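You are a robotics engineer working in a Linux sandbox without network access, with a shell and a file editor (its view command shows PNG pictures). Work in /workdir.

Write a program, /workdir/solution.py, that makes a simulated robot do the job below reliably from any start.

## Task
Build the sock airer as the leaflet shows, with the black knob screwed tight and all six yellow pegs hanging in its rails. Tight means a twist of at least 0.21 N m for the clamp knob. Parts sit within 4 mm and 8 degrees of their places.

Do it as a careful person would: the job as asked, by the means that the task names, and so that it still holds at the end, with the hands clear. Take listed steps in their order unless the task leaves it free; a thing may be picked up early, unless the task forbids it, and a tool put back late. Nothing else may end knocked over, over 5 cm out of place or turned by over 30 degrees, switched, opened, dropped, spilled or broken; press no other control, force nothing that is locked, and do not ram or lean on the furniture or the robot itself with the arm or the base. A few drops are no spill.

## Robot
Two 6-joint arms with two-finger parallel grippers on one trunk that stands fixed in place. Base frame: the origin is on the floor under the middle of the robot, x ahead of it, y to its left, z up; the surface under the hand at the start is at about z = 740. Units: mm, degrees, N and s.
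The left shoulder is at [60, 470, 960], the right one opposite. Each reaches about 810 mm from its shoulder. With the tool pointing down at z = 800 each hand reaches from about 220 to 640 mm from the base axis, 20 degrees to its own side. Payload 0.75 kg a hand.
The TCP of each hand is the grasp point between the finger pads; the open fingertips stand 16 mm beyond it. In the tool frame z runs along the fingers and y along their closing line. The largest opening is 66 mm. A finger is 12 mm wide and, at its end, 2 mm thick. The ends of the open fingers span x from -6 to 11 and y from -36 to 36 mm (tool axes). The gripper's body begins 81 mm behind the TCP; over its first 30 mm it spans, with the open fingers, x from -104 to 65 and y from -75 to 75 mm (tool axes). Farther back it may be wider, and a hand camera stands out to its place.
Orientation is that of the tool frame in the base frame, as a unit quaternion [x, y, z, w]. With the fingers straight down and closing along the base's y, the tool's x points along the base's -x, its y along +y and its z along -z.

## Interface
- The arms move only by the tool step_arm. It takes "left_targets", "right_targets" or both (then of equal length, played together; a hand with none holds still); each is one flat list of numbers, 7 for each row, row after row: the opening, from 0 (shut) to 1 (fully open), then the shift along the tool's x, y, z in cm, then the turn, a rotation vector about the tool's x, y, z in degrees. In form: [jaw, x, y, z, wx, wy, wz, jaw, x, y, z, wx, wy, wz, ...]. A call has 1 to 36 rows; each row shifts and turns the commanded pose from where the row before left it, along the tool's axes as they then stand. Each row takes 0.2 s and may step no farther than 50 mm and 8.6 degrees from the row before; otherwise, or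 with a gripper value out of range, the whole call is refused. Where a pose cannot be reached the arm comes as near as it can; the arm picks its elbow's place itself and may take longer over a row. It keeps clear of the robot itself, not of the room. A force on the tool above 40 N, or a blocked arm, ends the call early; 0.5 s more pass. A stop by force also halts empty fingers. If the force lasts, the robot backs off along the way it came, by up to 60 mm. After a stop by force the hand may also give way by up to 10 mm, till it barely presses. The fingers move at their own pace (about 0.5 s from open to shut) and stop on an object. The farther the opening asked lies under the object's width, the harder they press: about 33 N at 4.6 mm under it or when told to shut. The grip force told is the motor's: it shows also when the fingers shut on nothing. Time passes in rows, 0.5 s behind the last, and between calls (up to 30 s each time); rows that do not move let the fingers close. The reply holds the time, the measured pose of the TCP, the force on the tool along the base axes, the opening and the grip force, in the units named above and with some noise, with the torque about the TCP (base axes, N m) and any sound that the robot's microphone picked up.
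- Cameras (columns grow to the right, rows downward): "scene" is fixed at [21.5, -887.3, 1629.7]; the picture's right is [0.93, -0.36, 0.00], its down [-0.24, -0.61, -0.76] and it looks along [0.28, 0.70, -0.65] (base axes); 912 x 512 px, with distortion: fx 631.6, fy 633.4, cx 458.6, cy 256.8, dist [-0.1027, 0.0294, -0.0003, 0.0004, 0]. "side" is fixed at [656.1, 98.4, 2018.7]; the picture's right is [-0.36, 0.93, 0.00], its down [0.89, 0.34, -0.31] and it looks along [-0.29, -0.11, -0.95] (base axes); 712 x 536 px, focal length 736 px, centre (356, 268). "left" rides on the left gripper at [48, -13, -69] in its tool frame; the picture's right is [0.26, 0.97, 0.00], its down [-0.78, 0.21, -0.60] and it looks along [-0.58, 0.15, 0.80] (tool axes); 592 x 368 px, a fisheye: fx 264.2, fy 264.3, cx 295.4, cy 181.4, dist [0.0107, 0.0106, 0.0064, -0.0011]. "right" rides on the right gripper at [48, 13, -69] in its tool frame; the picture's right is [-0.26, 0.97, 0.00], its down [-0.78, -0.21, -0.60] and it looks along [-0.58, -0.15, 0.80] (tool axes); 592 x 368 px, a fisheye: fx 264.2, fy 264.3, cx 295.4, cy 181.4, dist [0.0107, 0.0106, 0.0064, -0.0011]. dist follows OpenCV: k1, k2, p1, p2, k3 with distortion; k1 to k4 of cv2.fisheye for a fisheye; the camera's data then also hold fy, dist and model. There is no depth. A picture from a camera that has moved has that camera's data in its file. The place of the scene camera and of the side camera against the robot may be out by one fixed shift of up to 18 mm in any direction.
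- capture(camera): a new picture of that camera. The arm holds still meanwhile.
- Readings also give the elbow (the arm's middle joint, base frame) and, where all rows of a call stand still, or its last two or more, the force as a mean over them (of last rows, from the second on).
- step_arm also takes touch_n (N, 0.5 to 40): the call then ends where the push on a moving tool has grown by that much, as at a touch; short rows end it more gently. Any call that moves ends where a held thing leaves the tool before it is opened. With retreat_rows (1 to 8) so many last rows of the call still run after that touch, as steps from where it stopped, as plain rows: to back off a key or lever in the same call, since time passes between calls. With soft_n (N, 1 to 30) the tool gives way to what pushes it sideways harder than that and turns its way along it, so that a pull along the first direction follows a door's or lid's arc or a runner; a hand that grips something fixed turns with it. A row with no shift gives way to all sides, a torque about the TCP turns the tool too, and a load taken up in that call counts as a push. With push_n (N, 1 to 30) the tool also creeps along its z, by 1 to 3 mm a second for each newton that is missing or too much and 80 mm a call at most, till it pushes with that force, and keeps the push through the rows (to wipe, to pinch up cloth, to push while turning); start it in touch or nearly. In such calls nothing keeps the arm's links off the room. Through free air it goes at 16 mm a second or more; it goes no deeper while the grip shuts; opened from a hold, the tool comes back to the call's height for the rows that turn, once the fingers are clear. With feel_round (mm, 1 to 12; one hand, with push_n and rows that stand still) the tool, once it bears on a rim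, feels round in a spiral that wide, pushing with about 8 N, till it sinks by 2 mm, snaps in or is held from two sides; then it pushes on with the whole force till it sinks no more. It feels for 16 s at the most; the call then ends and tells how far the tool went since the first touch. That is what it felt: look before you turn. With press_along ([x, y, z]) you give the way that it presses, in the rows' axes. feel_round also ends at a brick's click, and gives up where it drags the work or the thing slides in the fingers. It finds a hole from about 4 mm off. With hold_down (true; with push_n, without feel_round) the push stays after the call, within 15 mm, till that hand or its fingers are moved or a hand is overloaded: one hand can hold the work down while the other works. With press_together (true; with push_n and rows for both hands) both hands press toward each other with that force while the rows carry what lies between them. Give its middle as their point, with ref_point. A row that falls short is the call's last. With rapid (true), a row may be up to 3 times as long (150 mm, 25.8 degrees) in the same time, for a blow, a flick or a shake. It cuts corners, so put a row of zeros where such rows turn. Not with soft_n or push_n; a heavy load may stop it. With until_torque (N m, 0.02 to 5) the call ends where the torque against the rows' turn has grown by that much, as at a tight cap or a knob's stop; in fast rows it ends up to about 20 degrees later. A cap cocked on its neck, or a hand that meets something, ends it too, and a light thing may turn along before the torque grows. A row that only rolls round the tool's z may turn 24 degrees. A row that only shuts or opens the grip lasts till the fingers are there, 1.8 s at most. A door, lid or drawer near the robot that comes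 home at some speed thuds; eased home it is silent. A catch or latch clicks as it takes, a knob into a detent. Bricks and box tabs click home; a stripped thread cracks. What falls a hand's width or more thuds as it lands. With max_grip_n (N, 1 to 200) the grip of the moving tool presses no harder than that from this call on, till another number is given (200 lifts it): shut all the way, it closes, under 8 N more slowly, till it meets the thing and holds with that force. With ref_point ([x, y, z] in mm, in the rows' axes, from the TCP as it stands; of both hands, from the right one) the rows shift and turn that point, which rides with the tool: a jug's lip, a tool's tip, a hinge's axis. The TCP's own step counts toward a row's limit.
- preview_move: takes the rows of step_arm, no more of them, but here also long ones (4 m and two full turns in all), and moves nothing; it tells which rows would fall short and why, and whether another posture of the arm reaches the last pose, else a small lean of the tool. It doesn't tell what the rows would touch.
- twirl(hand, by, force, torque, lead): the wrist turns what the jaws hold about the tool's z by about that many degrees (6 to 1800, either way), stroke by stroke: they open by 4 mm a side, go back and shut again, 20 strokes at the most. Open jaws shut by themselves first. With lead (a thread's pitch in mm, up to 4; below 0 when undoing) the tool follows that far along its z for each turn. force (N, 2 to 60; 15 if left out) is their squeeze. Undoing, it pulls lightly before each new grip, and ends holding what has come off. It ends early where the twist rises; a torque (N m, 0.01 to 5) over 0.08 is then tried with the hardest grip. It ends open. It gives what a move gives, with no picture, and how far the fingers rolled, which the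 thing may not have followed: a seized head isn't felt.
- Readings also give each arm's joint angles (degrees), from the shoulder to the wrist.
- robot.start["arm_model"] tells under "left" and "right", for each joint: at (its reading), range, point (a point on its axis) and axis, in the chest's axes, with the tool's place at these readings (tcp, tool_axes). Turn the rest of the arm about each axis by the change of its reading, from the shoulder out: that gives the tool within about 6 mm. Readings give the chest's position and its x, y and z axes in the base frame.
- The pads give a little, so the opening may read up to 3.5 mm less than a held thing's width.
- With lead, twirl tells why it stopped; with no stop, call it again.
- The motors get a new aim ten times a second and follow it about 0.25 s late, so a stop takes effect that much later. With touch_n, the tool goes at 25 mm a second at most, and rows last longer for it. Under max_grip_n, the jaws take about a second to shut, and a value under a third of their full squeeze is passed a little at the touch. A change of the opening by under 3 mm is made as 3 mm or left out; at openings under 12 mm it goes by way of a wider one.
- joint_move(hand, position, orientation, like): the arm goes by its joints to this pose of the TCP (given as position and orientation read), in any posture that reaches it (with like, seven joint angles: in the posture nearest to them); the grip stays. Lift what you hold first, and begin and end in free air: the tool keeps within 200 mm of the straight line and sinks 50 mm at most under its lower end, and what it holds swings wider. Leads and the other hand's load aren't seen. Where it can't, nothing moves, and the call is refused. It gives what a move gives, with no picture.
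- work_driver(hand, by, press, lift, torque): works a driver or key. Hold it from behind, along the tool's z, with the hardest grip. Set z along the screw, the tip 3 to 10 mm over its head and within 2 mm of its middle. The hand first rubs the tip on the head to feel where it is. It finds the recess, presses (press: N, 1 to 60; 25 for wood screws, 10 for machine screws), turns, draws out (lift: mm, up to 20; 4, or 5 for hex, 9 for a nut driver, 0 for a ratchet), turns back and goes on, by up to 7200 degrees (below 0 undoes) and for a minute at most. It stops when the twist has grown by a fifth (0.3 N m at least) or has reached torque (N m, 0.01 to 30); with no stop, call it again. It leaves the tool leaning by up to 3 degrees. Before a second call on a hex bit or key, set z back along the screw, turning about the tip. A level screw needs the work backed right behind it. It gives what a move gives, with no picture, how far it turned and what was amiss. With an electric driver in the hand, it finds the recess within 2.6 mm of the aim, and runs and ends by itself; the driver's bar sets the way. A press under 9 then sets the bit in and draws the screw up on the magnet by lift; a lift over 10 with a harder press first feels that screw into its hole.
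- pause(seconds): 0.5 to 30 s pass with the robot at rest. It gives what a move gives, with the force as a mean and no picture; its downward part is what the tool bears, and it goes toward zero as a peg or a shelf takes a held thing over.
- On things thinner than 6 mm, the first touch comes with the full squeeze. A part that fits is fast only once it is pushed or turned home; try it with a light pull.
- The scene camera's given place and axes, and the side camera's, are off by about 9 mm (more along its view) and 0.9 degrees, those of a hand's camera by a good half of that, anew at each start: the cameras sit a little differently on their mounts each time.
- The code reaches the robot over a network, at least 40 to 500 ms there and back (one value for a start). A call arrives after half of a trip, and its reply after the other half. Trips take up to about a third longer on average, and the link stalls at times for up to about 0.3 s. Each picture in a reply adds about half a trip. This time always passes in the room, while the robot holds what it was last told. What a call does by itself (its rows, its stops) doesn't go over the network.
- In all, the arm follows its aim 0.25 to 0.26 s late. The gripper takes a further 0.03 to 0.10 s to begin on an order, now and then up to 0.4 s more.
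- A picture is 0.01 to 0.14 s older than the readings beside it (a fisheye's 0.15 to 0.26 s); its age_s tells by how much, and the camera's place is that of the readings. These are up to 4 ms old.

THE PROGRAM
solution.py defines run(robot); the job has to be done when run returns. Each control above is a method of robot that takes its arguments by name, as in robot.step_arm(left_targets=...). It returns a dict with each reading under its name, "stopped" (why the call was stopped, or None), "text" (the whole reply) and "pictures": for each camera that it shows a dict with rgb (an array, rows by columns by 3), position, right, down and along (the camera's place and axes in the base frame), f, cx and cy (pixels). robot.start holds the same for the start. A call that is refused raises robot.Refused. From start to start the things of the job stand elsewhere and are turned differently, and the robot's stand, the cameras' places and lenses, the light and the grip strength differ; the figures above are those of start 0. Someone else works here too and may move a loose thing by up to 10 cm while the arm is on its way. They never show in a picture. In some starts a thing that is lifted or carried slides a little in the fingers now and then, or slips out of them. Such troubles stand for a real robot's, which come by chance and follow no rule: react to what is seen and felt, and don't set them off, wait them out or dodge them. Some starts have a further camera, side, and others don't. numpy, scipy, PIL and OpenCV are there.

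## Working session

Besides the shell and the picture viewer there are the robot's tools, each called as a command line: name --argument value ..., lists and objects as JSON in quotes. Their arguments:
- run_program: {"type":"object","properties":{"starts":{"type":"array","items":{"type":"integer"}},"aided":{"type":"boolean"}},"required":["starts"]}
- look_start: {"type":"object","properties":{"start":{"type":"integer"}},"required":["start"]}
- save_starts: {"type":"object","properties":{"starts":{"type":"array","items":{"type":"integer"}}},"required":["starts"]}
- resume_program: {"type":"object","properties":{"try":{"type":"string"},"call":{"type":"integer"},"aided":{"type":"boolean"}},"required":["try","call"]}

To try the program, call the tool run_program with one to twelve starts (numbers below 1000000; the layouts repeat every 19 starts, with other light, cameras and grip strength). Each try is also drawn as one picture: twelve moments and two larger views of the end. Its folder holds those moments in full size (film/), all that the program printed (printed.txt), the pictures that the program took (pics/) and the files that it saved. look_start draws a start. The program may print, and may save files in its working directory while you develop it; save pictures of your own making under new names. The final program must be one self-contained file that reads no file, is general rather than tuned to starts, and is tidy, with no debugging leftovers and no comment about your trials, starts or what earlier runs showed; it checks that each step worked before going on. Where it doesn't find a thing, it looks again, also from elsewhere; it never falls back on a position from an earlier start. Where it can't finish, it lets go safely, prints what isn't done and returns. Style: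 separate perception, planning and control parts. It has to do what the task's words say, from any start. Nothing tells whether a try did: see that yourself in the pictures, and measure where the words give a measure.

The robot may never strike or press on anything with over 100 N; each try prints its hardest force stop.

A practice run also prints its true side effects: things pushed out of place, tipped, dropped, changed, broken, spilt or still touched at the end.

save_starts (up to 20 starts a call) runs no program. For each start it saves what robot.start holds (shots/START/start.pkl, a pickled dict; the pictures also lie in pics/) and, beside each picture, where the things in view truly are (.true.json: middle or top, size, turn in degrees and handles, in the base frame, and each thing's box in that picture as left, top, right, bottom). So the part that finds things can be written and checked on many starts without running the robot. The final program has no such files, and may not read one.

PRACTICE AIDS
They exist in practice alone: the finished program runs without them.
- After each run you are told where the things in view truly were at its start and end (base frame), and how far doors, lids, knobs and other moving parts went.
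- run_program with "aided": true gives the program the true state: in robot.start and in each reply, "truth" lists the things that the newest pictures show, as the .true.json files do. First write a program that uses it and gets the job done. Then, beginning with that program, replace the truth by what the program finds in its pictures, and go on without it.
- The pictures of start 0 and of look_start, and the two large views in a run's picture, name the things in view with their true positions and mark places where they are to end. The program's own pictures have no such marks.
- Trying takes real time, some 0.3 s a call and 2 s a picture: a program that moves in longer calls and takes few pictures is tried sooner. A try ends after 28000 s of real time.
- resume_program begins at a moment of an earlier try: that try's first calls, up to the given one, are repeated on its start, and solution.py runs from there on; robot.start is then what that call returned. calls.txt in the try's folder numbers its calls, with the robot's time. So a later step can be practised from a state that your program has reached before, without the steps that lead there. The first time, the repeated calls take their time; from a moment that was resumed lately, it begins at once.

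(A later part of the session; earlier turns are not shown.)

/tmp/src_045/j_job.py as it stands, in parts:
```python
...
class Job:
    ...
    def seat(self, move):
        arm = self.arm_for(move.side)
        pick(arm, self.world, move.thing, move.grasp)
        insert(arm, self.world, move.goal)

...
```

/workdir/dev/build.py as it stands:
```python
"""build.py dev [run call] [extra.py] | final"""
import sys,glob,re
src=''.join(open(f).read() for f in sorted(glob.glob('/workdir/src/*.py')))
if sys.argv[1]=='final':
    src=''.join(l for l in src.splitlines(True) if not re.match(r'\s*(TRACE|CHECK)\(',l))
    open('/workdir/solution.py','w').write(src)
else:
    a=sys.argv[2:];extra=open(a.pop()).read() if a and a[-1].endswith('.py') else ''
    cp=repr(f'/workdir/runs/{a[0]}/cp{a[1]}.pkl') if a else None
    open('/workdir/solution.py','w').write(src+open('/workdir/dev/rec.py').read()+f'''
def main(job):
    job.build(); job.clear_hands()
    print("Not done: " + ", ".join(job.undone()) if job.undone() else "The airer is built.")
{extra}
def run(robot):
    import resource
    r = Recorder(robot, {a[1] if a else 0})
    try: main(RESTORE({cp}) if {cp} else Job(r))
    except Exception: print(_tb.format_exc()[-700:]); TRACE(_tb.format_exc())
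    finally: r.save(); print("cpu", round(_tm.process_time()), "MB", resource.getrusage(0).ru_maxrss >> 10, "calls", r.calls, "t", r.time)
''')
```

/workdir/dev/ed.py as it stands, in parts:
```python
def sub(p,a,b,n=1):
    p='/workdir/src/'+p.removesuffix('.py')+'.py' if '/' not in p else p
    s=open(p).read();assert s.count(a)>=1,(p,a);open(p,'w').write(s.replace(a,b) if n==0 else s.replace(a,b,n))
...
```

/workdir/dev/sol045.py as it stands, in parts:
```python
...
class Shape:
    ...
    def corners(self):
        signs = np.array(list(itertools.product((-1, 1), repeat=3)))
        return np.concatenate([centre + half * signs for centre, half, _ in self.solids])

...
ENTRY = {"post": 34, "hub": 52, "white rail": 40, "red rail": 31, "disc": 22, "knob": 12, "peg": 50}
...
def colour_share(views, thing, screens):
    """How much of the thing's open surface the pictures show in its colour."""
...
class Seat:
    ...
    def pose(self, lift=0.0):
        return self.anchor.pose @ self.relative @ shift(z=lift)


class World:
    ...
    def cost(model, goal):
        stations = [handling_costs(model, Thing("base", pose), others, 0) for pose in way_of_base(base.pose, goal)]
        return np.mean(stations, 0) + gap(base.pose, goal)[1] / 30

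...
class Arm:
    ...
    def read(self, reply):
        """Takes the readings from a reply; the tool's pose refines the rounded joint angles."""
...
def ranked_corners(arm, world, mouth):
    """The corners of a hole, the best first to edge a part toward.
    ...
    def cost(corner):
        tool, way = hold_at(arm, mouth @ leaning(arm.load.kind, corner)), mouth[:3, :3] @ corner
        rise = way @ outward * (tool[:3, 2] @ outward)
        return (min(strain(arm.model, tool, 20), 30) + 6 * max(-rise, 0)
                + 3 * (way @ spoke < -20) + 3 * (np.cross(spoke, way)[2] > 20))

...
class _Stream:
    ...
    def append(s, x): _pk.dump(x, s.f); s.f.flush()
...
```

```bash
cd /workdir; grep -n "def see_in_seat" -A75 src/e_world.py
```

```text
90:def see_in_seat(views, world, index):
91-    """The part that the pictures show in or just above a seat, and its lift; (None, inf) if there is none."""
92-    known = world.tower.get(index)
93-    seated = known.pose if known else world.seats(index)[0].pose()
94-    screens, fits = [other for other in world.tower.values() if other is not known], []
95-    views = best_views(views, Thing(KIT[index], seated), 4, screens)
96-    for highest, doubt in ((0, 0), (ENTRY[KIT[index]], 0.08)):
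97-        part = Thing(KIT[index], seated)
98-        lift, support = see_lift(views, part, seated, highest, screens)
99-        fits.append((support + colour_share(views, part, screens) / 2 - doubt, part, lift))
100-        TRACE("in seat", index, lift, support, colour_share(views, part, screens))
101-    merit, part, lift = max(fits, key=lambda fit: fit[0])
102-    return (part, lift) if merit > 0.62 else (None, np.inf)
103-
104-
105-def check_seats(views, world):
106-    """Counts as built what the pictures show at home in its seat. Returns the parts that are stuck above theirs."""
107-    def check(index):
108-        part, lift = see_in_seat(views, world, index)
109-        if part:
110-            loose[:] = [other for other in loose
111-                        if other.kind != part.kind or length(other.middle() - part.middle()) > 20]
112-        if part and is_home(part.kind, lift):
113-            world.tower.setdefault(index, Thing(part.kind, part.pose @ shift(z=-lift)))
114-        else:
115-            world.tower.pop(index, None)
116-            stuck.extend([part] if part else [])
117-        if index == KNOB and lift > KNOB_HOME:
118-            world.is_tight = False
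119-        return index in world.tower
120-
121-    loose = [thing for thing in world.things if thing not in world.tower.values() and thing.lowest() < TABLE_Z + 60]
122-    stuck = []
123-    for index in range(min(len(stack_of(world.tower)), KNOB), 0, -1):
124-        if check(index):
125-            break
126-    for index in range(KNOB + 1, len(KIT)):
127-        if HOLDERS[index] in world.tower:
128-            check(index)
129-        else:
130-            world.tower.pop(index, None)
131-    world.things = [*world.tower.values(), *loose]
132-    return stuck
133-
134-
135-def look_for_fallen(views, world):
136-    """Looks on and against other things for the parts that are missing, or that fit poorly as lying on the table."""
137-    for thing in [thing for thing in world.loose() if thing.kind != "base" and thing.support < 0.6]:
138-        world.things.remove(thing)
139-        other = find_fallen(views, thing.kind, world.things, world.foreign)
140-        world.things.append(other if other and other.support > thing.support + 0.07 else thing)
141-    for kind in world.missing(KIT[1:]):
142-        world.things += filter(None, [find_fallen(views, kind, world.things, world.foreign)])
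143-
144-
145-def survey(views, world):
146-    """Brings what is known of the table up to date with pictures of all of it."""
147-    label_colours(views)
148-    stuck = []
149-    if world.tower:
150-        find_tower(views, world)
151-        stuck = check_seats(views, world)
152-        for view in views:
153-            view.place()
154-    if len(world.tower) == 1 and not stuck:
155-        world.tower = {}
156-    tower = [*world.tower.values(), *stuck]
157-    world.things = tower + still_there(views, [thing for thing in world.things if thing not in tower], tower)
158-    world.things += find_things(views, world.missing(KIT + FURNISHINGS), world.things, tower[1:], world.foreign)
159-    world.things += find_things(views, world.missing(KIT), world.things, world.things, world.foreign)
160-    settle_all(views, [thing for thing in world.things if thing not in tower], tower)
161-    if world.foreign:
162-        look_for_fallen(views, world)
163-    is_all_known = world.foreign and not world.missing(KIT + FURNISHINGS)
164-    world.ground = world.foreign if is_all_known else Ground(views, world.things)
165-    if not is_all_known and not world.missing(KIT):
```

```bash
cd /workdir; cat dev/t80.py; wc -l src/*.py; grep -n "def ranked_corners" -A50 src/*.py; grep -n "def start_leaning" -A60 src/*.py
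```

```text
import lib
from lib import *
from multiprocessing import Pool
def one(a):
    r,b=a;run=f'/workdir/runs/{r}';a=max(c for c in checkpoints(run) if c<b-20)
    try: job=restore(run,a)
    except Exception as e: return f'{r} {e!r}'
    w=job.world;views=views_between(run,a,b,job.models)[-16:];out=[]
    lib.TRACE=lambda *x,**k:out.append(f'{x[1]}:{x[2]:.0f}/{x[3]*100:.0f}/{x[4]*100:.0f}' if x[0]=='in seat' and x[1]<7 else '')
    t0=time.time();label_colours(views);find_tower(views,w);st=check_seats(views,w)
    return f'{r}/{a} {time.time()-t0:.0f}s '+' '.join(o for o in out if o)+f' {sorted(w.tower)} '+str([(t.kind,to_twist(inverse(w.tower[1].pose)@t.pose).round(1).tolist()) for t in st])
if __name__=='__main__':
  with Pool(2) as p:
    for r in p.imap(one,eval(sys.argv[1])): print(r,flush=True)
   174 src/a_geometry.py
   308 src/b_models.py
   293 src/c_vision.py
   425 src/d_finding.py
   201 src/d_watching.py
   174 src/e_planning.py
   168 src/e_world.py
   309 src/f_grasps.py
   189 src/g_control.py
   204 src/h_skills.py
   255 src/i_seating.py
   298 src/j_job.py
  2998 total
src/i_seating.py:96:def ranked_corners(arm, world, mouth):
src/i_seating.py-97-    """The corners of a hole, the best first to edge a part toward.
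src/i_seating.py-98-
src/i_seating.py-99-    The wrist should not swing the part downward, and the airer has least play outward and clockwise.
src/i_seating.py-100-    """
src/i_seating.py-101-    outward = unit((mouth[:3, 3] - SHOULDERS[arm.side]) * [1, 1, 0])
src/i_seating.py-102-    spoke = (mouth[:3, 3] - world.tower[0].pose[:3, 3]) * [1, 1, 0]
src/i_seating.py-103-
src/i_seating.py-104-    def cost(corner):
src/i_seating.py-105-        tool, way = hold_at(arm, mouth @ leaning(arm.load.kind, corner)), mouth[:3, :3] @ corner
src/i_seating.py-106-        rise = way @ outward * (tool[:3, 2] @ outward)
src/i_seating.py-107-        return (min(strain(arm.model, tool, 20), 30) + 6 * max(-rise, 0)
src/i_seating.py-108-                + 3 * (way @ spoke < -20) + 3 * (np.cross(spoke, way)[2] > 20))
src/i_seating.py-109-
src/i_seating.py-110-    return sorted((X + Y, X - Y, Y - X, -X - Y), key=cost)
src/i_seating.py-111-
src/i_seating.py-112-
src/i_seating.py-113-def start_leaning(arm, world, seat, attempt):
src/i_seating.py-114-    """Dips the leaning part's lowest corner into the hole, and edges it to the hole's corner. Tells if it sank in."""
src/i_seating.py-115-    kind, start = seat.kind, STARTS[seat.kind]
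src/i_seating.py-116-    corner, inset = ranked_corners(arm, world, seat.pose(ENTRY[kind]))[attempt // 2 % 3], start.inset + attempt % 2
src/i_seating.py-117-    hover(arm, lambda height: seat.pose(ENTRY[kind] + height + 1) @ shift(*-inset * corner) @ leaning(kind, corner),
src/i_seating.py-118-          1.3, lambda: watch_hole(arm, world, seat) if kind == "peg" else watch_tower(arm, world))
src/i_seating.py-119-    mouth, aim = seat.pose(ENTRY[kind]), arm.joints
src/i_seating.py-120-    swings, spin = arm.swings(arm.load.pose[:3, 3])
src/i_seating.py-121-    first, steps, is_blocked, rim = miss(arm, mouth)[2], [(-inset, 0), *start.steps], False, 0.0
src/i_seating.py-122-    for _ in range(20):
src/i_seating.py-123-        offset, steps = miss(arm, mouth)[:3], steps[is_blocked:]
src/i_seating.py-124-        if is_blocked and kind == "knob":  # It sinks too little to be judged by its height alone.
src/i_seating.py-125-            rim = max(rim, offset[2] - 0.5)
src/i_seating.py-126-        if offset[2] < rim - start.sinking - 0.6 or is_blocked and offset @ corner > 10 or not steps:
src/i_seating.py-127-            break
src/i_seating.py-128-        way = mouth[:3, :3] @ ((inset + steps[0][0]) * corner + (offset[2] - first - 2) * Z)
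src/i_seating.py-129-        is_blocked = not arm.tap(aim + way @ swings + steps[0][1] * spin, is_blocked)
src/i_seating.py-130-        TRACE("tap", steps[0], miss(arm, mouth)[:3] * (corner + Z), miss(arm, mouth)[5], shoulder_torque(arm))
src/i_seating.py-131-    return miss(arm, mouth)[2] < rim - start.sinking and set_upright(arm, world, seat)
src/i_seating.py-132-
src/i_seating.py-133-
src/i_seating.py-134-def set_upright(arm, world, seat):
src/i_seating.py-135-    """Stands a part up that leans in its hole, pushing it on, and tells whether it went deeper."""
src/i_seating.py-136-    start, mouth = STARTS[seat.kind], seat.pose(ENTRY[seat.kind])
src/i_seating.py-137-    arm.drift = mouth @ from_twist(miss(arm, mouth) * [-0.5, -0.5, 0, 0, 0, -1]) @ inverse(mouth) @ arm.drift
src/i_seating.py-138-    for depth in start.depths:
src/i_seating.py-139-        for twist in start.twists:
src/i_seating.py-140-            arm.glide(hold_at(arm, mouth @ shift(z=-depth) @ turn("z", twist)), pace=4, learn=False)
src/i_seating.py-141-            if seat.kind == "knob":
src/i_seating.py-142-                watch_tower(arm, world, WIDE)
src/i_seating.py-143-            TRACE("upright", miss(arm, mouth), shoulder_torque(arm))
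src/i_seating.py-144-            if miss(arm, mouth)[2] < 4.5 - depth:
src/i_seating.py-145-                break
src/i_seating.py-146-        else:
src/i_seating.py:113:def start_leaning(arm, world, seat, attempt):
src/i_seating.py-114-    """Dips the leaning part's lowest corner into the hole, and edges it to the hole's corner. Tells if it sank in."""
src/i_seating.py-115-    kind, start = seat.kind, STARTS[seat.kind]
src/i_seating.py-116-    corner, inset = ranked_corners(arm, world, seat.pose(ENTRY[kind]))[attempt // 2 % 3], start.inset + attempt % 2
src/i_seating.py-117-    hover(arm, lambda height: seat.pose(ENTRY[kind] + height + 1) @ shift(*-inset * corner) @ leaning(kind, corner),
src/i_seating.py-118-          1.3, lambda: watch_hole(arm, world, seat) if kind == "peg" else watch_tower(arm, world))
src/i_seating.py-119-    mouth, aim = seat.pose(ENTRY[kind]), arm.joints
src/i_seating.py-120-    swings, spin = arm.swings(arm.load.pose[:3, 3])
src/i_seating.py-121-    first, steps, is_blocked, rim = miss(arm, mouth)[2], [(-inset, 0), *start.steps], False, 0.0
src/i_seating.py-122-    for _ in range(20):
src/i_seating.py-123-        offset, steps = miss(arm, mouth)[:3], steps[is_blocked:]
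src/i_seating.py-124-        if is_blocked and kind == "knob":  # It sinks too little to be judged by its height alone.
src/i_seating.py-125-            rim = max(rim, offset[2] - 0.5)
src/i_seating.py-126-        if offset[2] < rim - start.sinking - 0.6 or is_blocked and offset @ corner > 10 or not steps:
src/i_seating.py-127-            break
src/i_seating.py-128-        way = mouth[:3, :3] @ ((inset + steps[0][0]) * corner + (offset[2] - first - 2) * Z)
src/i_seating.py-129-        is_blocked = not arm.tap(aim + way @ swings + steps[0][1] * spin, is_blocked)
src/i_seating.py-130-        TRACE("tap", steps[0], miss(arm, mouth)[:3] * (corner + Z), miss(arm, mouth)[5], shoulder_torque(arm))
src/i_seating.py-131-    return miss(arm, mouth)[2] < rim - start.sinking and set_upright(arm, world, seat)
src/i_seating.py-132-
src/i_seating.py-133-
src/i_seating.py-134-def set_upright(arm, world, seat):
src/i_seating.py-135-    """Stands a part up that leans in its hole, pushing it on, and tells whether it went deeper."""
src/i_seating.py-136-    start, mouth = STARTS[seat.kind], seat.pose(ENTRY[seat.kind])
src/i_seating.py-137-    arm.drift = mouth @ from_twist(miss(arm, mouth) * [-0.5, -0.5, 0, 0, 0, -1]) @ inverse(mouth) @ arm.drift
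src/i_seating.py-138-    for depth in start.depths:
src/i_seating.py-139-        for twist in start.twists:
src/i_seating.py-140-            arm.glide(hold_at(arm, mouth @ shift(z=-depth) @ turn("z", twist)), pace=4, learn=False)
src/i_seating.py-141-            if seat.kind == "knob":
src/i_seating.py-142-                watch_tower(arm, world, WIDE)
src/i_seating.py-143-            TRACE("upright", miss(arm, mouth), shoulder_torque(arm))
src/i_seating.py-144-            if miss(arm, mouth)[2] < 4.5 - depth:
src/i_seating.py-145-                break
src/i_seating.py-146-        else:
src/i_seating.py-147-            return False
src/i_seating.py-148-    return True
src/i_seating.py-149-
src/i_seating.py-150-
src/i_seating.py-151-def comes_free(arm, world, seat):
src/i_seating.py-152-    """Lifts a part that seems not to have gone in. A knob caught by its thread brings the post along, and goes back."""
src/i_seating.py-153-    if seat.kind != "knob":
src/i_seating.py-154-        arm.glide(shift(z=12 - miss(arm, seat.pose(ENTRY[seat.kind]))[2]) @ arm.tool(), learn=False)
src/i_seating.py-155-        watch_tower(arm, world, WIDE)
src/i_seating.py-156-        return True
src/i_seating.py-157-    low = arm.joints
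src/i_seating.py-158-    arm.glide(shift(z=TEST_LIFT) @ arm.tool(), learn=False)
src/i_seating.py-159-    view = arm.look()
src/i_seating.py-160-    watch_load(arm, view)
src/i_seating.py-161-    if see_hoist(view, world.tower, world.loose(), TEST_LIFT) < TEST_LIFT / 3:
src/i_seating.py-162-        return True
src/i_seating.py-163-    arm.follow([low], 4, learn=False)
src/i_seating.py-164-    return False
src/i_seating.py-165-
src/i_seating.py-166-
src/i_seating.py-167-def goes_in(arm, world, seat, attempt):
src/i_seating.py-168-    """One try at starting the held part in its seat. If it fails, the part is lifted clear again."""
src/i_seating.py-169-    if (start_leaning if seat.kind in STARTS else start_on_stud)(arm, world, seat, attempt):
src/i_seating.py-170-        return True
src/i_seating.py-171-    return not comes_free(arm, world, seat) and (set_upright(arm, world, seat) or not comes_free(arm, world, seat))
src/i_seating.py-172-
src/i_seating.py-173-
```

```bash
cd /workdir; export OMP_NUM_THREADS=1; cat > /tmp/p1.py <<'EOF'
exec(open('dev/ed.py').read())
sub('src/e_world.py', """        fits.append((support + colour_share(views, part, screens) / 2 - doubt, part, lift))
""", """        fits.append((support + colour_share(views, part, screens) / 2 - doubt if support > 0.36 else 0, part, lift))
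""")
EOF
cat dev/ed.py; python /tmp/p1.py; sed -n 1,96p src/i_seating.py; sed -n 172,255p src/i_seating.py; grep -n "def strain" -A16 src/*.py
```

```text
def sub(p,a,b,n=1):
    p='/workdir/src/'+p.removesuffix('.py')+'.py' if '/' not in p else p
    s=open(p).read();assert s.count(a)>=1,(p,a);open(p,'w').write(s.replace(a,b) if n==0 else s.replace(a,b,n))
def cut(p,start,end,new):
    p='/workdir/src/'+p.removesuffix('.py')+'.py' if '/' not in p else p
    s=open(p).read();a=s.index(start);b=s.index(end,a+1) if end else len(s);open(p,'w').write(s[:a]+new+s[b:])


# ======================================================================================
# Control: seating the parts and screwing the knob tight
# ======================================================================================

# How a part finds its hole: how much it leans, and how far inside the hole its lowest corner is aimed; the steps of
# edging it on (how far past the hole's corner, with how much twist); how far it sinks once it is in; the depths at
# which it is then set upright, and the twists tried at each. The knob has the hole itself, so it leans the other way.
Start = collections.namedtuple("Start", "lean inset steps sinking depths twists")
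STARTS = {
    "post": Start(4.5, 3.0, [(-1.7, 0), (-0.4, 0), (0.9, 0), (2.2, 0), (3.4, 0),
                             (4, 1.5), (4.5, -1.5), (5, 3), (5.5, -3), (6, 0)], 3.6, (10, 16), (0, 2, -2)),
    "peg": Start(7.0, 2.0, [(1.25 * k - 0.75, 0) for k in range(8)], 3.6, (10, 16), (0,)),
    "knob": Start(-6.0, 1.8, [(0.7 * k - 1, 0) for k in range(9)], 1.7, (6.5,), (0, 5)),
}
TEST_LIFT = 18.0
TIGHT, FIRM = 0.25, 0.32


def watch_tower(arm, world, schedule=NARROW):
    """A glance at the tower, which may tell nothing if the fingers and their load hide most of it."""
    view, in_sight, support = glance(arm, world, schedule)
    if in_sight > 120 and support < DOUBTFUL:
        raise Trouble("the airer is not where it was")
    return view


def watch_hole(arm, world, seat):
    """Corrects where the hand is by the edges round a hole alone."""
    view, mouth = arm.look(), seat.pose(ENTRY[seat.kind])[:3, 3]
    view.camera, view.tool = arm.drift @ view.camera, arm.drift @ view.tool
    height = carry(view.tool, arm.load.pose[None, :3, 3])[0, 2]
    watch_load(arm, view)
    holder, support = see_detail(view, seat.anchor, mouth, 34, world.things)
    if support > DOUBTFUL:
        sight = (view.camera[:3, 3] - mouth) / (view.camera[2, 3] - mouth[2])
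        arm.drift = seat.anchor.pose @ inverse(holder) @ arm.drift
        arm.drift = shift(*sight * (height - (arm.tool() @ arm.load.pose)[2, 3])) @ arm.drift
    TRACE("hole", support, miss(arm, seat.pose(ENTRY[seat.kind])), view=view, things=[Thing(seat.anchor.kind, holder), Thing(arm.load.kind, view.tool @ arm.load.pose)])


def look_past_load(arm, world, seat):
    """Brings the held part near its seat, where it hides little of the tower, and looks; if need be from elsewhere."""
    offsets = np.array(list(itertools.product((0, 22, -22, 45, -45), (0, 22, -22, 45, -45), (0, 20))))
    joints = arm.model.joints(shift(*offsets.T) @ hold_at(arm, seat.pose(ENTRY[seat.kind] + 18)))
    room = Body(arm.model, arm.opening, arm.load).clearance(world.obstacles(), joints)
    merits = np.full(len(joints), -np.inf)
    for k in np.nonzero((joint_margin(joints) > 1) & (room > 3))[0]:
        in_sight = tower_in_sight([arm.imagine(joints[k])], world.tower, world.things)
        merits[k] = np.log(np.sqrt(np.minimum(in_sight, 100)).sum() + 1) - length(offsets[k]) / 110
    for _ in range(3):
        k = merits.argmax()
        travel_to(arm, world, joints[k])
        TRACE("look past", offsets[k], merits[k])
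        if glance(arm, world, WIDE)[2] > DOUBTFUL:
            return
        merits[length(offsets - offsets[k]) < 35] -= 1
    raise Trouble("the airer is not where it was")


def hover(arm, place, tolerance, look):
    """Brings the held part to `place(6)`, just over the point of first touch, and checks that by looks."""
    for is_looking in (True, True, False, False):
        unhindered(arm.approach(hold_at(arm, place(18)), hold_at(arm, place(6))))
        if is_looking:
            look()
        TRACE("hover", miss(arm, place(6)))
        if length(miss(arm, place(6))[:2]) < tolerance:
            break


def aside(attempt):
    """A small shift of the aim, another one for each attempt after the second."""
    return shift(*turn("z", 137 * attempt)[:3, 0] * 1.2 * (attempt > 1))


def start_on_stud(arm, world, seat, attempt):
    """Lowers the part straight over the post's tip, and tells whether it went on."""
    entry = ENTRY[seat.kind]
    hover(arm, lambda height: seat.pose(entry + height) @ aside(attempt), 0.9, lambda: watch_tower(arm, world))
    for depth, least in ((7, 2), (13, 8)):
        arm.glide(hold_at(arm, seat.pose(entry - depth) @ aside(attempt)), pace=4, learn=False)
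        watch_tower(arm, world, WIDE)
        TRACE("sunk", miss(arm, seat.pose(entry)), arm.force)
        if miss(arm, seat.pose(entry))[2] > -least:
            return False
    return True


def leaning(kind, corner):
    """The turn that makes one corner of an upright part's foot its lowest."""
    return from_twist(np.array([0, 0, 0, -corner[1], corner[0], 0]) * STARTS[kind].lean)


def ranked_corners(arm, world, mouth):


def insert(arm, world, seat):
    """Seats the held part, lets go of it, and makes sure that it is home."""
    look_past_load(arm, world, seat)
    for attempt in range(4 if seat.kind == "post" else 7):
        entered = goes_in(arm, world, seat, attempt)
        TRACE("RESULT", seat.kind, seat.index, attempt, entered, arm.side, arm.joints.round())
        if entered:
            break
    else:
        raise Trouble(f"the {seat.kind} does not go in")
    if seat.kind != "knob":
        arm.glide(hold_at(arm, seat.pose(1 if seat.kind == "peg" else -2)), pace=4, learn=False)
        TRACE("lowered", miss(arm, seat.pose()), arm.force)
    part = let_go(arm, world)
    part.pose = seat.pose(6 * (seat.kind == "knob"))
    view = watch_tower(arm, world, WIDE)
    lift, support = see_lift([view], part, seat.pose(), ENTRY[seat.kind], world.things)
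    TRACE("SEATED", seat.kind, lift, support, view=view, things=[part])
    if support < DOUBTFUL:
        raise Trouble(f"the {seat.kind} is not in its seat")
    if not is_home(seat.kind, lift):
        raise Trouble(f"the {seat.kind} is stuck above its seat")
    world.add(part, seat)


def over_knob(arm, world, height):
    """The upright pose of the tool that has the pads at a height over the disc, with the hand turned far back."""
    centre = carry(world.tower[POST].pose @ within_holder(KNOB), Z[None] * (height + PAD[2]))[0]
    tool = shift(*centre) @ POINTING_DOWN
    return tool @ turn("z", -140 - arm.model.joints(tool)[5])


def fresh_grip(arm, angle):
    arm.set_opening(44)
    arm.roll(angle, 23)
    arm.set_opening(0)
    if abs(arm.opening - GRIPS["knob"][2]) > 3.6:
        raise Trouble("the fingers missed the knob")


def tighten(arm, idle):
    """Turns the knob on slowly, with new grips in case one slips. Returns the greatest twist beyond a free turn's."""
    twist = 0.0
    for angle in (-60, -38, -16):
        fresh_grip(arm, angle)
        for _ in range(4):
            arm.roll(arm.command[5] + 3, 1)
            twist = max(twist, abs(arm.torque[2]) - idle)
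            TRACE("tighten", arm.joints[5], arm.torque[2], idle, arm.opening)
            if twist > FIRM:
                return twist
    return twist


def screw_knob(arm, world):
    """Runs the knob down its thread stroke by stroke, tightens it, and makes sure that it lies on the disc."""
    arm.jaw = 1.0
    travel_to(arm, world, arm.model.joints(over_knob(arm, world, 50)))
    for height in (40, 15, 15):
        watch_tower(arm, world, WIDE)
        unhindered(arm.approach(over_knob(arm, world, height + 15), over_knob(arm, world, height)))
    TRACE("over knob", to_twist(inverse(over_knob(arm, world, 15)) @ arm.tool()))
    arm.relax()
    idle, twist = [], 0.0
    for _ in range(14):
        fresh_grip(arm, -150)
        stopped = arm.roll(150, 12, until_torque=0.15)
        TRACE("stroke", stopped, arm.opening, arm.joints[5], arm.torque, to_twist(inverse(over_knob(arm, world, 15)) @ arm.tool())[:3])
        if stopped:
            twist = tighten(arm, np.median(idle or [0.05]))
        else:
            idle.append(abs(arm.torque[2]))
        if twist > TIGHT:
            break
    withdraw(arm, 44)
    knob, seat = world.tower[KNOB], world.seats(KNOB)[0]
    view = watch_tower(arm, world, WIDE)
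    others = world.obstacles().without(knob).things
    lift, _ = see_lift([view], Thing("knob", knob.pose), seat.pose(), ENTRY["knob"], others)
    TRACE("KNOB", twist, lift, _)
    if twist <= TIGHT or lift > KNOB_HOME:
        raise Trouble("the knob is not screwed home")
src/f_grasps.py:57:def strain(model, tools, rise):
src/f_grasps.py-58-    """How awkward it is for an arm to work at tool poses and above them; inf where it cannot."""
src/f_grasps.py-59-    joints = model.joints(np.array([tools, shift(z=rise) @ tools, tools @ shift(z=-BACK_OFF)]))
src/f_grasps.py-60-    margin = joint_margin(joints).min(0)
src/f_grasps.py-61-    excess = [(75 - joints[..., 2].min(0)) / 14, (joints[0, ..., 2] - 115) / 14, (np.abs(joints[0, ..., 3]) - 25) / 25,
src/f_grasps.py-62-              angle_between(tools[..., :3, 2], -Z) / 25]
src/f_grasps.py-63-    camera_on_top = tools[..., 2, 0] > 0.05
src/f_grasps.py-64-    cost = (np.maximum(excess, 0) ** 2).sum(0) + 8 / (np.abs(margin) + 3) + 0.6 * camera_on_top
src/f_grasps.py-65-    return np.where((margin > 1) & (np.abs(joints - joints[0]).max((0, -1)) < 40), cost, np.inf)
src/f_grasps.py-66-
src/f_grasps.py-67-
src/f_grasps.py-68-def handling_costs(model, thing, obstacles, rise, allowed=True):
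src/f_grasps.py-69-    """For each grasp, the cost of taking or leaving the thing where it is; inf where impossible."""
src/f_grasps.py-70-    tools = thing.pose_in_grip() @ grasps_of(thing.kind)[0]
src/f_grasps.py-71-    costs = np.where(allowed, strain(model, tools, rise), np.inf)
src/f_grasps.py-72-    able = np.isfinite(costs)
src/f_grasps.py-73-    if able.any():
```

```bash
cd /workdir; export OMP_NUM_THREADS=1; cat > /tmp/p2.py <<'EOF'
exec(open('dev/ed.py').read())
sub('i_seating', """    return sorted((X + Y, X - Y, Y - X, -X - Y), key=cost)
""", """    ranked = sorted((X + Y, X - Y, Y - X, -X - Y), key=cost)[:3]
    return [corner for corner in ranked if cost(corner) < 30] or ranked
""")
sub('i_seating', """    corner, inset = ranked_corners(arm, world, seat.pose(ENTRY[kind]))[attempt // 2 % 3], start.inset + attempt % 2
""", """    corners = ranked_corners(arm, world, seat.pose(ENTRY[kind]))
    corner, inset = corners[attempt // 2 % len(corners)], start.inset + attempt % 2
""")
sub('i_seating', "The corners of a hole, the best first to edge a part toward.", "The corners of a hole that the arm can edge a part toward, the best first.")
EOF
python /tmp/p2.py; python dev/build.py dev; cd dev; timeout 500 python t80.py "[('045_start137',122),('044_start129',250),('037_start30',411)]"; cd ..; cat src/j_job.py
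```

```text
045_start137/86 1s 1:1/16/94 1:36/17/94 [0] []
044_start129/214 8s 4:1/37/77 4:8/50/89 3:0/70/89 3:0/70/89 [0, 1, 2, 3] [('red rail', [-2.0, 1.5, 170.2, 1.9, 10.4, 97.9])]
037_start30/375 12s 4:1/26/74 4:9/64/88 3:0/63/87 3:0/63/87 [0, 1, 2, 3] [('red rail', [-1.9, 2.3, 171.3, 0.3, 0.4, 97.0])]


# ======================================================================================
# The job
# ======================================================================================

# Joint angles of the left arm and openings with which its camera sees the whole table; the right arm mirrors them.
SURVEY = [([-60, 0, 100, 5, 76, -53], 33), ([-56, 28, 62, 20, 75, -100], 66), ([-37, 41, 39, -14, 86, -135], 66),
          ([-29, 36, 45, 0, 86, -2], 12), ([-32, 35, 48, 11, 86, 134], 33), ([-11, 35, 46, 2, 99, 67], 66),
          ([15, 7, 90, -13, 90, 116], 50), ([-20, -21, 122, 11, 88, 51], 66)]
MOST_TROUBLES, MOST_REPEATS, MOST_RETHINKS, MOST_CLEARINGS, MOST_STEPS = 14, 5, 8, 8, 160


class Job:
    """Decides what to do next from what is known, and does it."""

    def __init__(self, robot):
        self.arms = {side: Arm(robot, side) for side in SIDES}
        self.models = {side: arm.model for side, arm in self.arms.items()}
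        self.world, self.is_known = None, False
        self.seatings, self.relays, self.clearings = {}, collections.Counter(), collections.Counter()
        # The last three come of pictures that show too little to compute with.
        self.setbacks = (Trouble, robot.Refused, ValueError, LookupError, cv2.error)

    def go(self, arm, joints):
        """Moves an empty hand; before anything is known of the table, it stays high over it."""
        if self.world:
            travel_to(arm, self.world, joints)
        else:
            unhindered(arm.follow([joints], learn=False))

    def sweep(self):
        """Pictures of the whole table from both hands."""
        views = []
        self.go(self.arms["right"], mirrored(PARKED, "right"))
        for side, arm in self.arms.items():
            for joints, opening in SURVEY[::1 if side == "left" else -1]:
                joints = mirrored(joints, side)
                if not self.world or Body(arm.model, opening).clearance(self.world.obstacles(), joints) > 12:
                    arm.jaw = opening / 66
                    self.go(arm, joints)
                    views.append(arm.look())
            self.go(arm, mirrored(PARKED, side))
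        return views

    def close_ups(self, points):
        """Pictures of places on the table from several sides."""
        views = []
        for point in points:
            for side, joints in places_to_look_from(self.models, point, self.world.obstacles()):
                arm = self.arm_for(side)
                arm.jaw = 1.0
                travel_to(arm, self.world, joints)
                views.append(arm.look())
        return views

    def take_stock(self):
        """Finds out where everything is. What is not found is looked for again from close by."""
        views = self.sweep()
        if self.world is None:
            calibrate(views)
            self.world = World([], None)
        world = self.world
        survey(views, world)
        if world.missing(KIT):
            points = sorted(world.ground.strangers(), key=lambda point: abs(point[1]))[:len(world.missing(KIT)) + 1]
            survey(views + self.close_ups(points + [part.middle() for part in stack_of(world.tower)[-1:]]), world)
        self.seatings.clear()
        self.clearings.clear()

    def arm_for(self, side):
        """One arm, once the other is out of the way."""
        for other, arm in self.arms.items():
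            if other != side:
                park(arm, self.world)
        return self.arms[side]

    def relay(self, move):
        arm = self.arm_for(move.side)
        pick(arm, self.world, move.thing, move.grasp)
        put_down(arm, self.world, move.goal)

    def slide(self, move):
        slide_base(self.arm_for(move.side), self.world, move.thing, move.grasp, move.goal)

    def seat(self, move):
        arm = self.arm_for(move.side)
        pick(arm, self.world, move.thing, move.grasp)
        insert(arm, self.world, move.goal)

    def seating(self, index):
        """The cost of seating a part once its turn has come, for each arm and grasp."""
        if index not in self.seatings:
            costs = seating_costs(self.models, self.world.seats(index), self.world.foreseen(index))
            self.seatings[index] = costs.min(0)
        return self.seatings[index]

    def relay_for(self, thing, index, hindered=()):
        """The best move of a loose part to a place where it hinders nothing and is handy when its turn comes."""
        world = self.world
        way = [] if world.tower else way_of_base(world.loose("base")[0].pose, world.site)[::2]
        later = world.overhead(index).plus(*world.loose(), *[Thing("base", pose) for pose in way])
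        move = best_relay(self.models, thing, self.seating(index), world.obstacles(), later, hindered)
        TRACE("relay for", thing.kind, index, thing.middle()[:2], move.cost, move.side, move.goal[:2, 3] if move.side else None)
        return move

    def pairs(self, kind):
        """For the loose parts of a kind: the cost of seating each without a relay, the part, and its number."""
        world, indices = self.world, self.world.open_places(kind)
        seatings = [self.seating(index) for index in indices]
        pairs = pair_up(self.models, world.loose(kind), seatings, world.overhead(indices[0]))
        return [(cost, thing, indices[k]) for cost, thing, k in pairs]

    def set_aside(self, thing, hindered=()):
        index = next(index for _, other, index in self.pairs(thing.kind) if other is thing)
        move = self.relay_for(thing, index, hindered)
        if np.isfinite(move.cost):
            self.relay(move)
        else:
            self.free(thing, lambda obstacles: taking_costs(self.models, thing, obstacles).min(), hindered)

    def free(self, thing, cost_among, hindered=()):
        """Makes a thing possible to handle: by moving what hinders, a skewed grip, less spare room, or a push.

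        `hindered` are the things that wait for this one to be moved.
        """
        def harmlessness(other):
            return cost_among(obstacles.without(other)), -cost_among(obstacles.without(*near).plus(other))

        world, obstacles = self.world, self.world.obstacles()
        near = sorted((other for other in world.loose() if other is not thing and other.kind != "base"),
                      key=lambda other: other.distance(thing.middle()[None])[0])[:4]
        TRACE("free", thing.kind, [t.kind for t in near], len(hindered), world.daring, thing.skew)
        if np.isfinite(cost_among(obstacles.without(*near))):
            if len(hindered) <= 2 and self.clearings[thing] < MOST_CLEARINGS and np.isinf(cost_among(obstacles)):
                self.clearings[thing] += 1
                return self.set_aside(min(near, key=harmlessness), (*hindered, thing))
        elif not thing.skew and thing.kind != "base":
            for skew in (15, -15, 25, -25):
                thing.skew = skew
                if np.isfinite(cost_among(obstacles.without(*near))):
                    raise Rethink(f"the {thing.kind} cannot be gripped squarely")
            thing.skew = 0
        if world.daring < 9:
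            world.daring += 3
            raise Rethink("there is little room")
        world.daring = thing.skew = 0
        push = best_shove(self.models, thing, world.obstacles()) if thing.kind != "base" else None
        TRACE("shove", push and (push[0], push[1][:3, 3], push[2][:3, 3]))
        if push:
            shove(self.arm_for(push[0]), world, *push[1:])
        raise Trouble(f"the {thing.kind} could not be gripped where it lay")

    def choose_site(self):
        world, base = self.world, self.world.loose("base")[0]
        loose = [thing for thing in world.loose() if thing is not base]
        fixed = world.obstacles().without(*world.loose())
        for site in rank_sites(self.models, base, loose, fixed)[:60:3]:
            if np.isfinite(best_slide(self.models, base, site, fixed).cost):
                return site
        raise Trouble("no room to build")

    def place_base(self):
        """One step toward having the base where both arms can work on it."""
        world, base = self.world, self.world.loose("base")[0]
        if world.site is None:
            world.site = self.choose_site()
            TRACE("site", base.pose[:2, 3], world.site[:2, 3], heading(world.site[:3, 0]))
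        ways = base.pose @ symmetries("base")
        distances, angles = gap(world.site, ways)
        if max(distances[0], angles.min()) < 12 + 4 * max(self.relays[0] - 1, 0):
            base.pose = ways[angles.argmin()]
            world.tower[0] = base
            self.seatings.clear()
            return
        way = way_of_base(base.pose, world.site)[:, :2, 3]
        blockers = [thing for thing in world.loose() if thing is not base and lies_in_way(thing, way)]
        if blockers:
            easiest = min(blockers, key=lambda thing: taking_costs(self.models, thing, world.obstacles()).min())
            return self.set_aside(easiest)
        move = best_slide(self.models, base, world.site, world.obstacles())
        TRACE("slide", move.cost, move.side)
        if np.isfinite(move.cost):
            self.relays[0] += 1
            self.slide(move)
        else:
            self.free(base, lambda obstacles: best_slide(self.models, base, world.site, obstacles).cost)

    def lay_out(self):
        """Moves a small part that would be hard to get at, or to hand over, once the rails are up."""
        pairs = [pair for kind in ("peg", "knob", "disc") if self.world.loose(kind) for pair in self.pairs(kind)]
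        for cost, thing, index in sorted(pairs, key=lambda pair: -pair[0]):
            if cost > self.seating(index).min() + 3 * RELAY_COST and self.relays[index] < (3 if cost < DEAD_END else 6):
                move = self.relay_for(thing, index)
                if move.cost < min(cost, DEAD_END):
                    self.relays[index] += 1
                    self.relay(move)
                    return True
        return False

    def add_part(self, kind):
        """One step toward having the next part of a kind in its seat."""
        world, models = self.world, self.models
        if KIT.index(kind) <= KIT.index("red rail") and self.lay_out():
            return
        obstacles, moves = world.obstacles(), []
        for _, thing, index in self.pairs(kind):
            seats = world.seats(index)
            costs = seating_costs(models, seats, obstacles.without(thing)) + taking_costs(models, thing, obstacles)
            moves.append((cheapest(costs, thing, seats), index))
        move, index = min(moves, key=lambda entry: entry[0].cost)
        TRACE("direct", kind, index, move.thing.middle()[:2], move.cost, move.side)
        if move.cost > self.seating(index).min() + 2 * RELAY_COST:
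            relays = [(self.relay_for(other.thing, k), k) for other, k in moves if other is move or np.isinf(move.cost)]
            relay, k = min(relays, key=lambda entry: entry[0].cost)
            if relay.cost + 2 * self.relays[k] < move.cost and self.relays[k] < 8:
                self.relays[k] += 1
                return self.relay(relay)
        if np.isfinite(move.cost):
            self.seat(move)
        else:
            self.free(move.thing, lambda others: taking_costs(models, move.thing, others).min())

    def screw(self):
        costs = {side: strain(arm.model, over_knob(arm, self.world, 15), 30) for side, arm in self.arms.items()}
        screw_knob(self.arm_for(min(costs, key=costs.get)), self.world)
        self.world.is_tight = True

    def undone(self):
        """The steps of the leaflet that are still to do."""
        world = self.world or World([], None)
        steps = [KIT[index] for index in world.open_places()]
        if not world.is_tight:
            steps.insert(len([step for step in steps if step != "peg"]), "tightening")
        return steps

    def step(self):
        step = self.undone()[0]
        if step == "tightening":
            self.screw()
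        elif not self.world.loose(step):
            raise Trouble(f"the {step} is not to be seen")
        elif step == "base":
            self.place_base()
        else:
            self.add_part(step)

    def clear_hands(self):
        """Gets both hands empty and clear; one that fails three times to put its load down just opens."""
        for arm in self.arms.values() if self.world else ():
            for action in (empty_hand, empty_hand, empty_hand, drop_load, park):
                try:
                    action(arm, self.world)
                except self.setbacks as trouble:
                    TRACE("TROUBLE clearing", str(trouble))
                    print("Trouble:", trouble)

    def advance(self):
        """Does the next step, planning it anew as often as a close look shows things to be other than thought."""
        for _ in range(MOST_RETHINKS):
            try:
                self.step()
                self.world.daring = 0
                return
            except Rethink as news:
                TRACE("RETHINK", str(news))
                print("Planning anew:", news)
        raise Trouble("the plan keeps changing")

    def build(self):
        """Does step after step. After any trouble, and at the end, it frees the hands and looks over the table."""
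        troubles = []
        for _ in range(MOST_STEPS):
            CHECK(self)
            try:
                if not self.is_known:
                    self.clear_hands()
                    self.take_stock()
                    self.is_known = True
                elif self.undone():
                    self.advance()
                    self.is_known = bool(self.undone())
                else:
                    break
            except self.setbacks as trouble:
                print("Trouble:", trouble)
                TRACE("TROUBLE", str(trouble), type(trouble).__name__, [f.name for f in _tb.extract_tb(trouble.__traceback__)][2:])
                troubles.append((str(trouble), self.undone()))
                self.is_known = False
                if len(troubles) > MOST_TROUBLES or troubles.count(troubles[-1]) > MOST_REPEATS:
                    break


def run(robot):
    job = Job(robot)
    job.build()
    job.clear_hands()
    print("Not done: " + ", ".join(job.undone()) if job.undone() else "The airer is built.")
```

```bash
cd /workdir; export OMP_NUM_THREADS=1; cp -r src /tmp/src_046; python dev/build.py final; python dev/lint.py; wc solution.py; grep -n "TRACE\|CHECK\|open(\|pickle\|truth" solution.py | head; sed -n 1,40p solution.py
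```

```text
unused top: ['run']
UNDEFINED top part
UNDEFINED top x
UNDEFINED top k
long []
  2962  17312 145223 solution.py
"""Builds the sock airer with two arms, guided by the two hand cameras.

Parts of this file: geometry and kinematics, models of the things, perception, planning,
control, and the job itself. Lengths are in mm, angles in degrees, poses are 4 x 4 matrices.
"""
import collections
import copy
import functools
import heapq
import itertools

import cv2
import numpy as np
from scipy import ndimage
from scipy.optimize import linear_sum_assignment
from scipy.spatial.transform import Rotation

# ======================================================================================
# Geometry and kinematics
# ======================================================================================

X, Y, Z = np.eye(3)
TABLE_Z = 740.0
SIDES = ("left", "right")


def shift(x=0.0, y=0.0, z=0.0):
    """Pure translation; the arguments may be arrays."""
    x, y, z = np.broadcast_arrays(x, y, z)
    pose = np.tile(np.eye(4), x.shape + (1, 1))
    pose[..., :3, 3] = np.stack([x, y, z], -1)
    return pose


def turn(axis, degrees):
    """Pure rotation about "x", "y" or "z"; the angle may be an array."""
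    angle = np.radians(degrees)
    i, j = {"x": (1, 2), "y": (2, 0), "z": (0, 1)}[axis]
    pose = np.tile(np.eye(4), np.shape(angle) + (1, 1))
    pose[..., i, i] = pose[..., j, j] = np.cos(angle)
```

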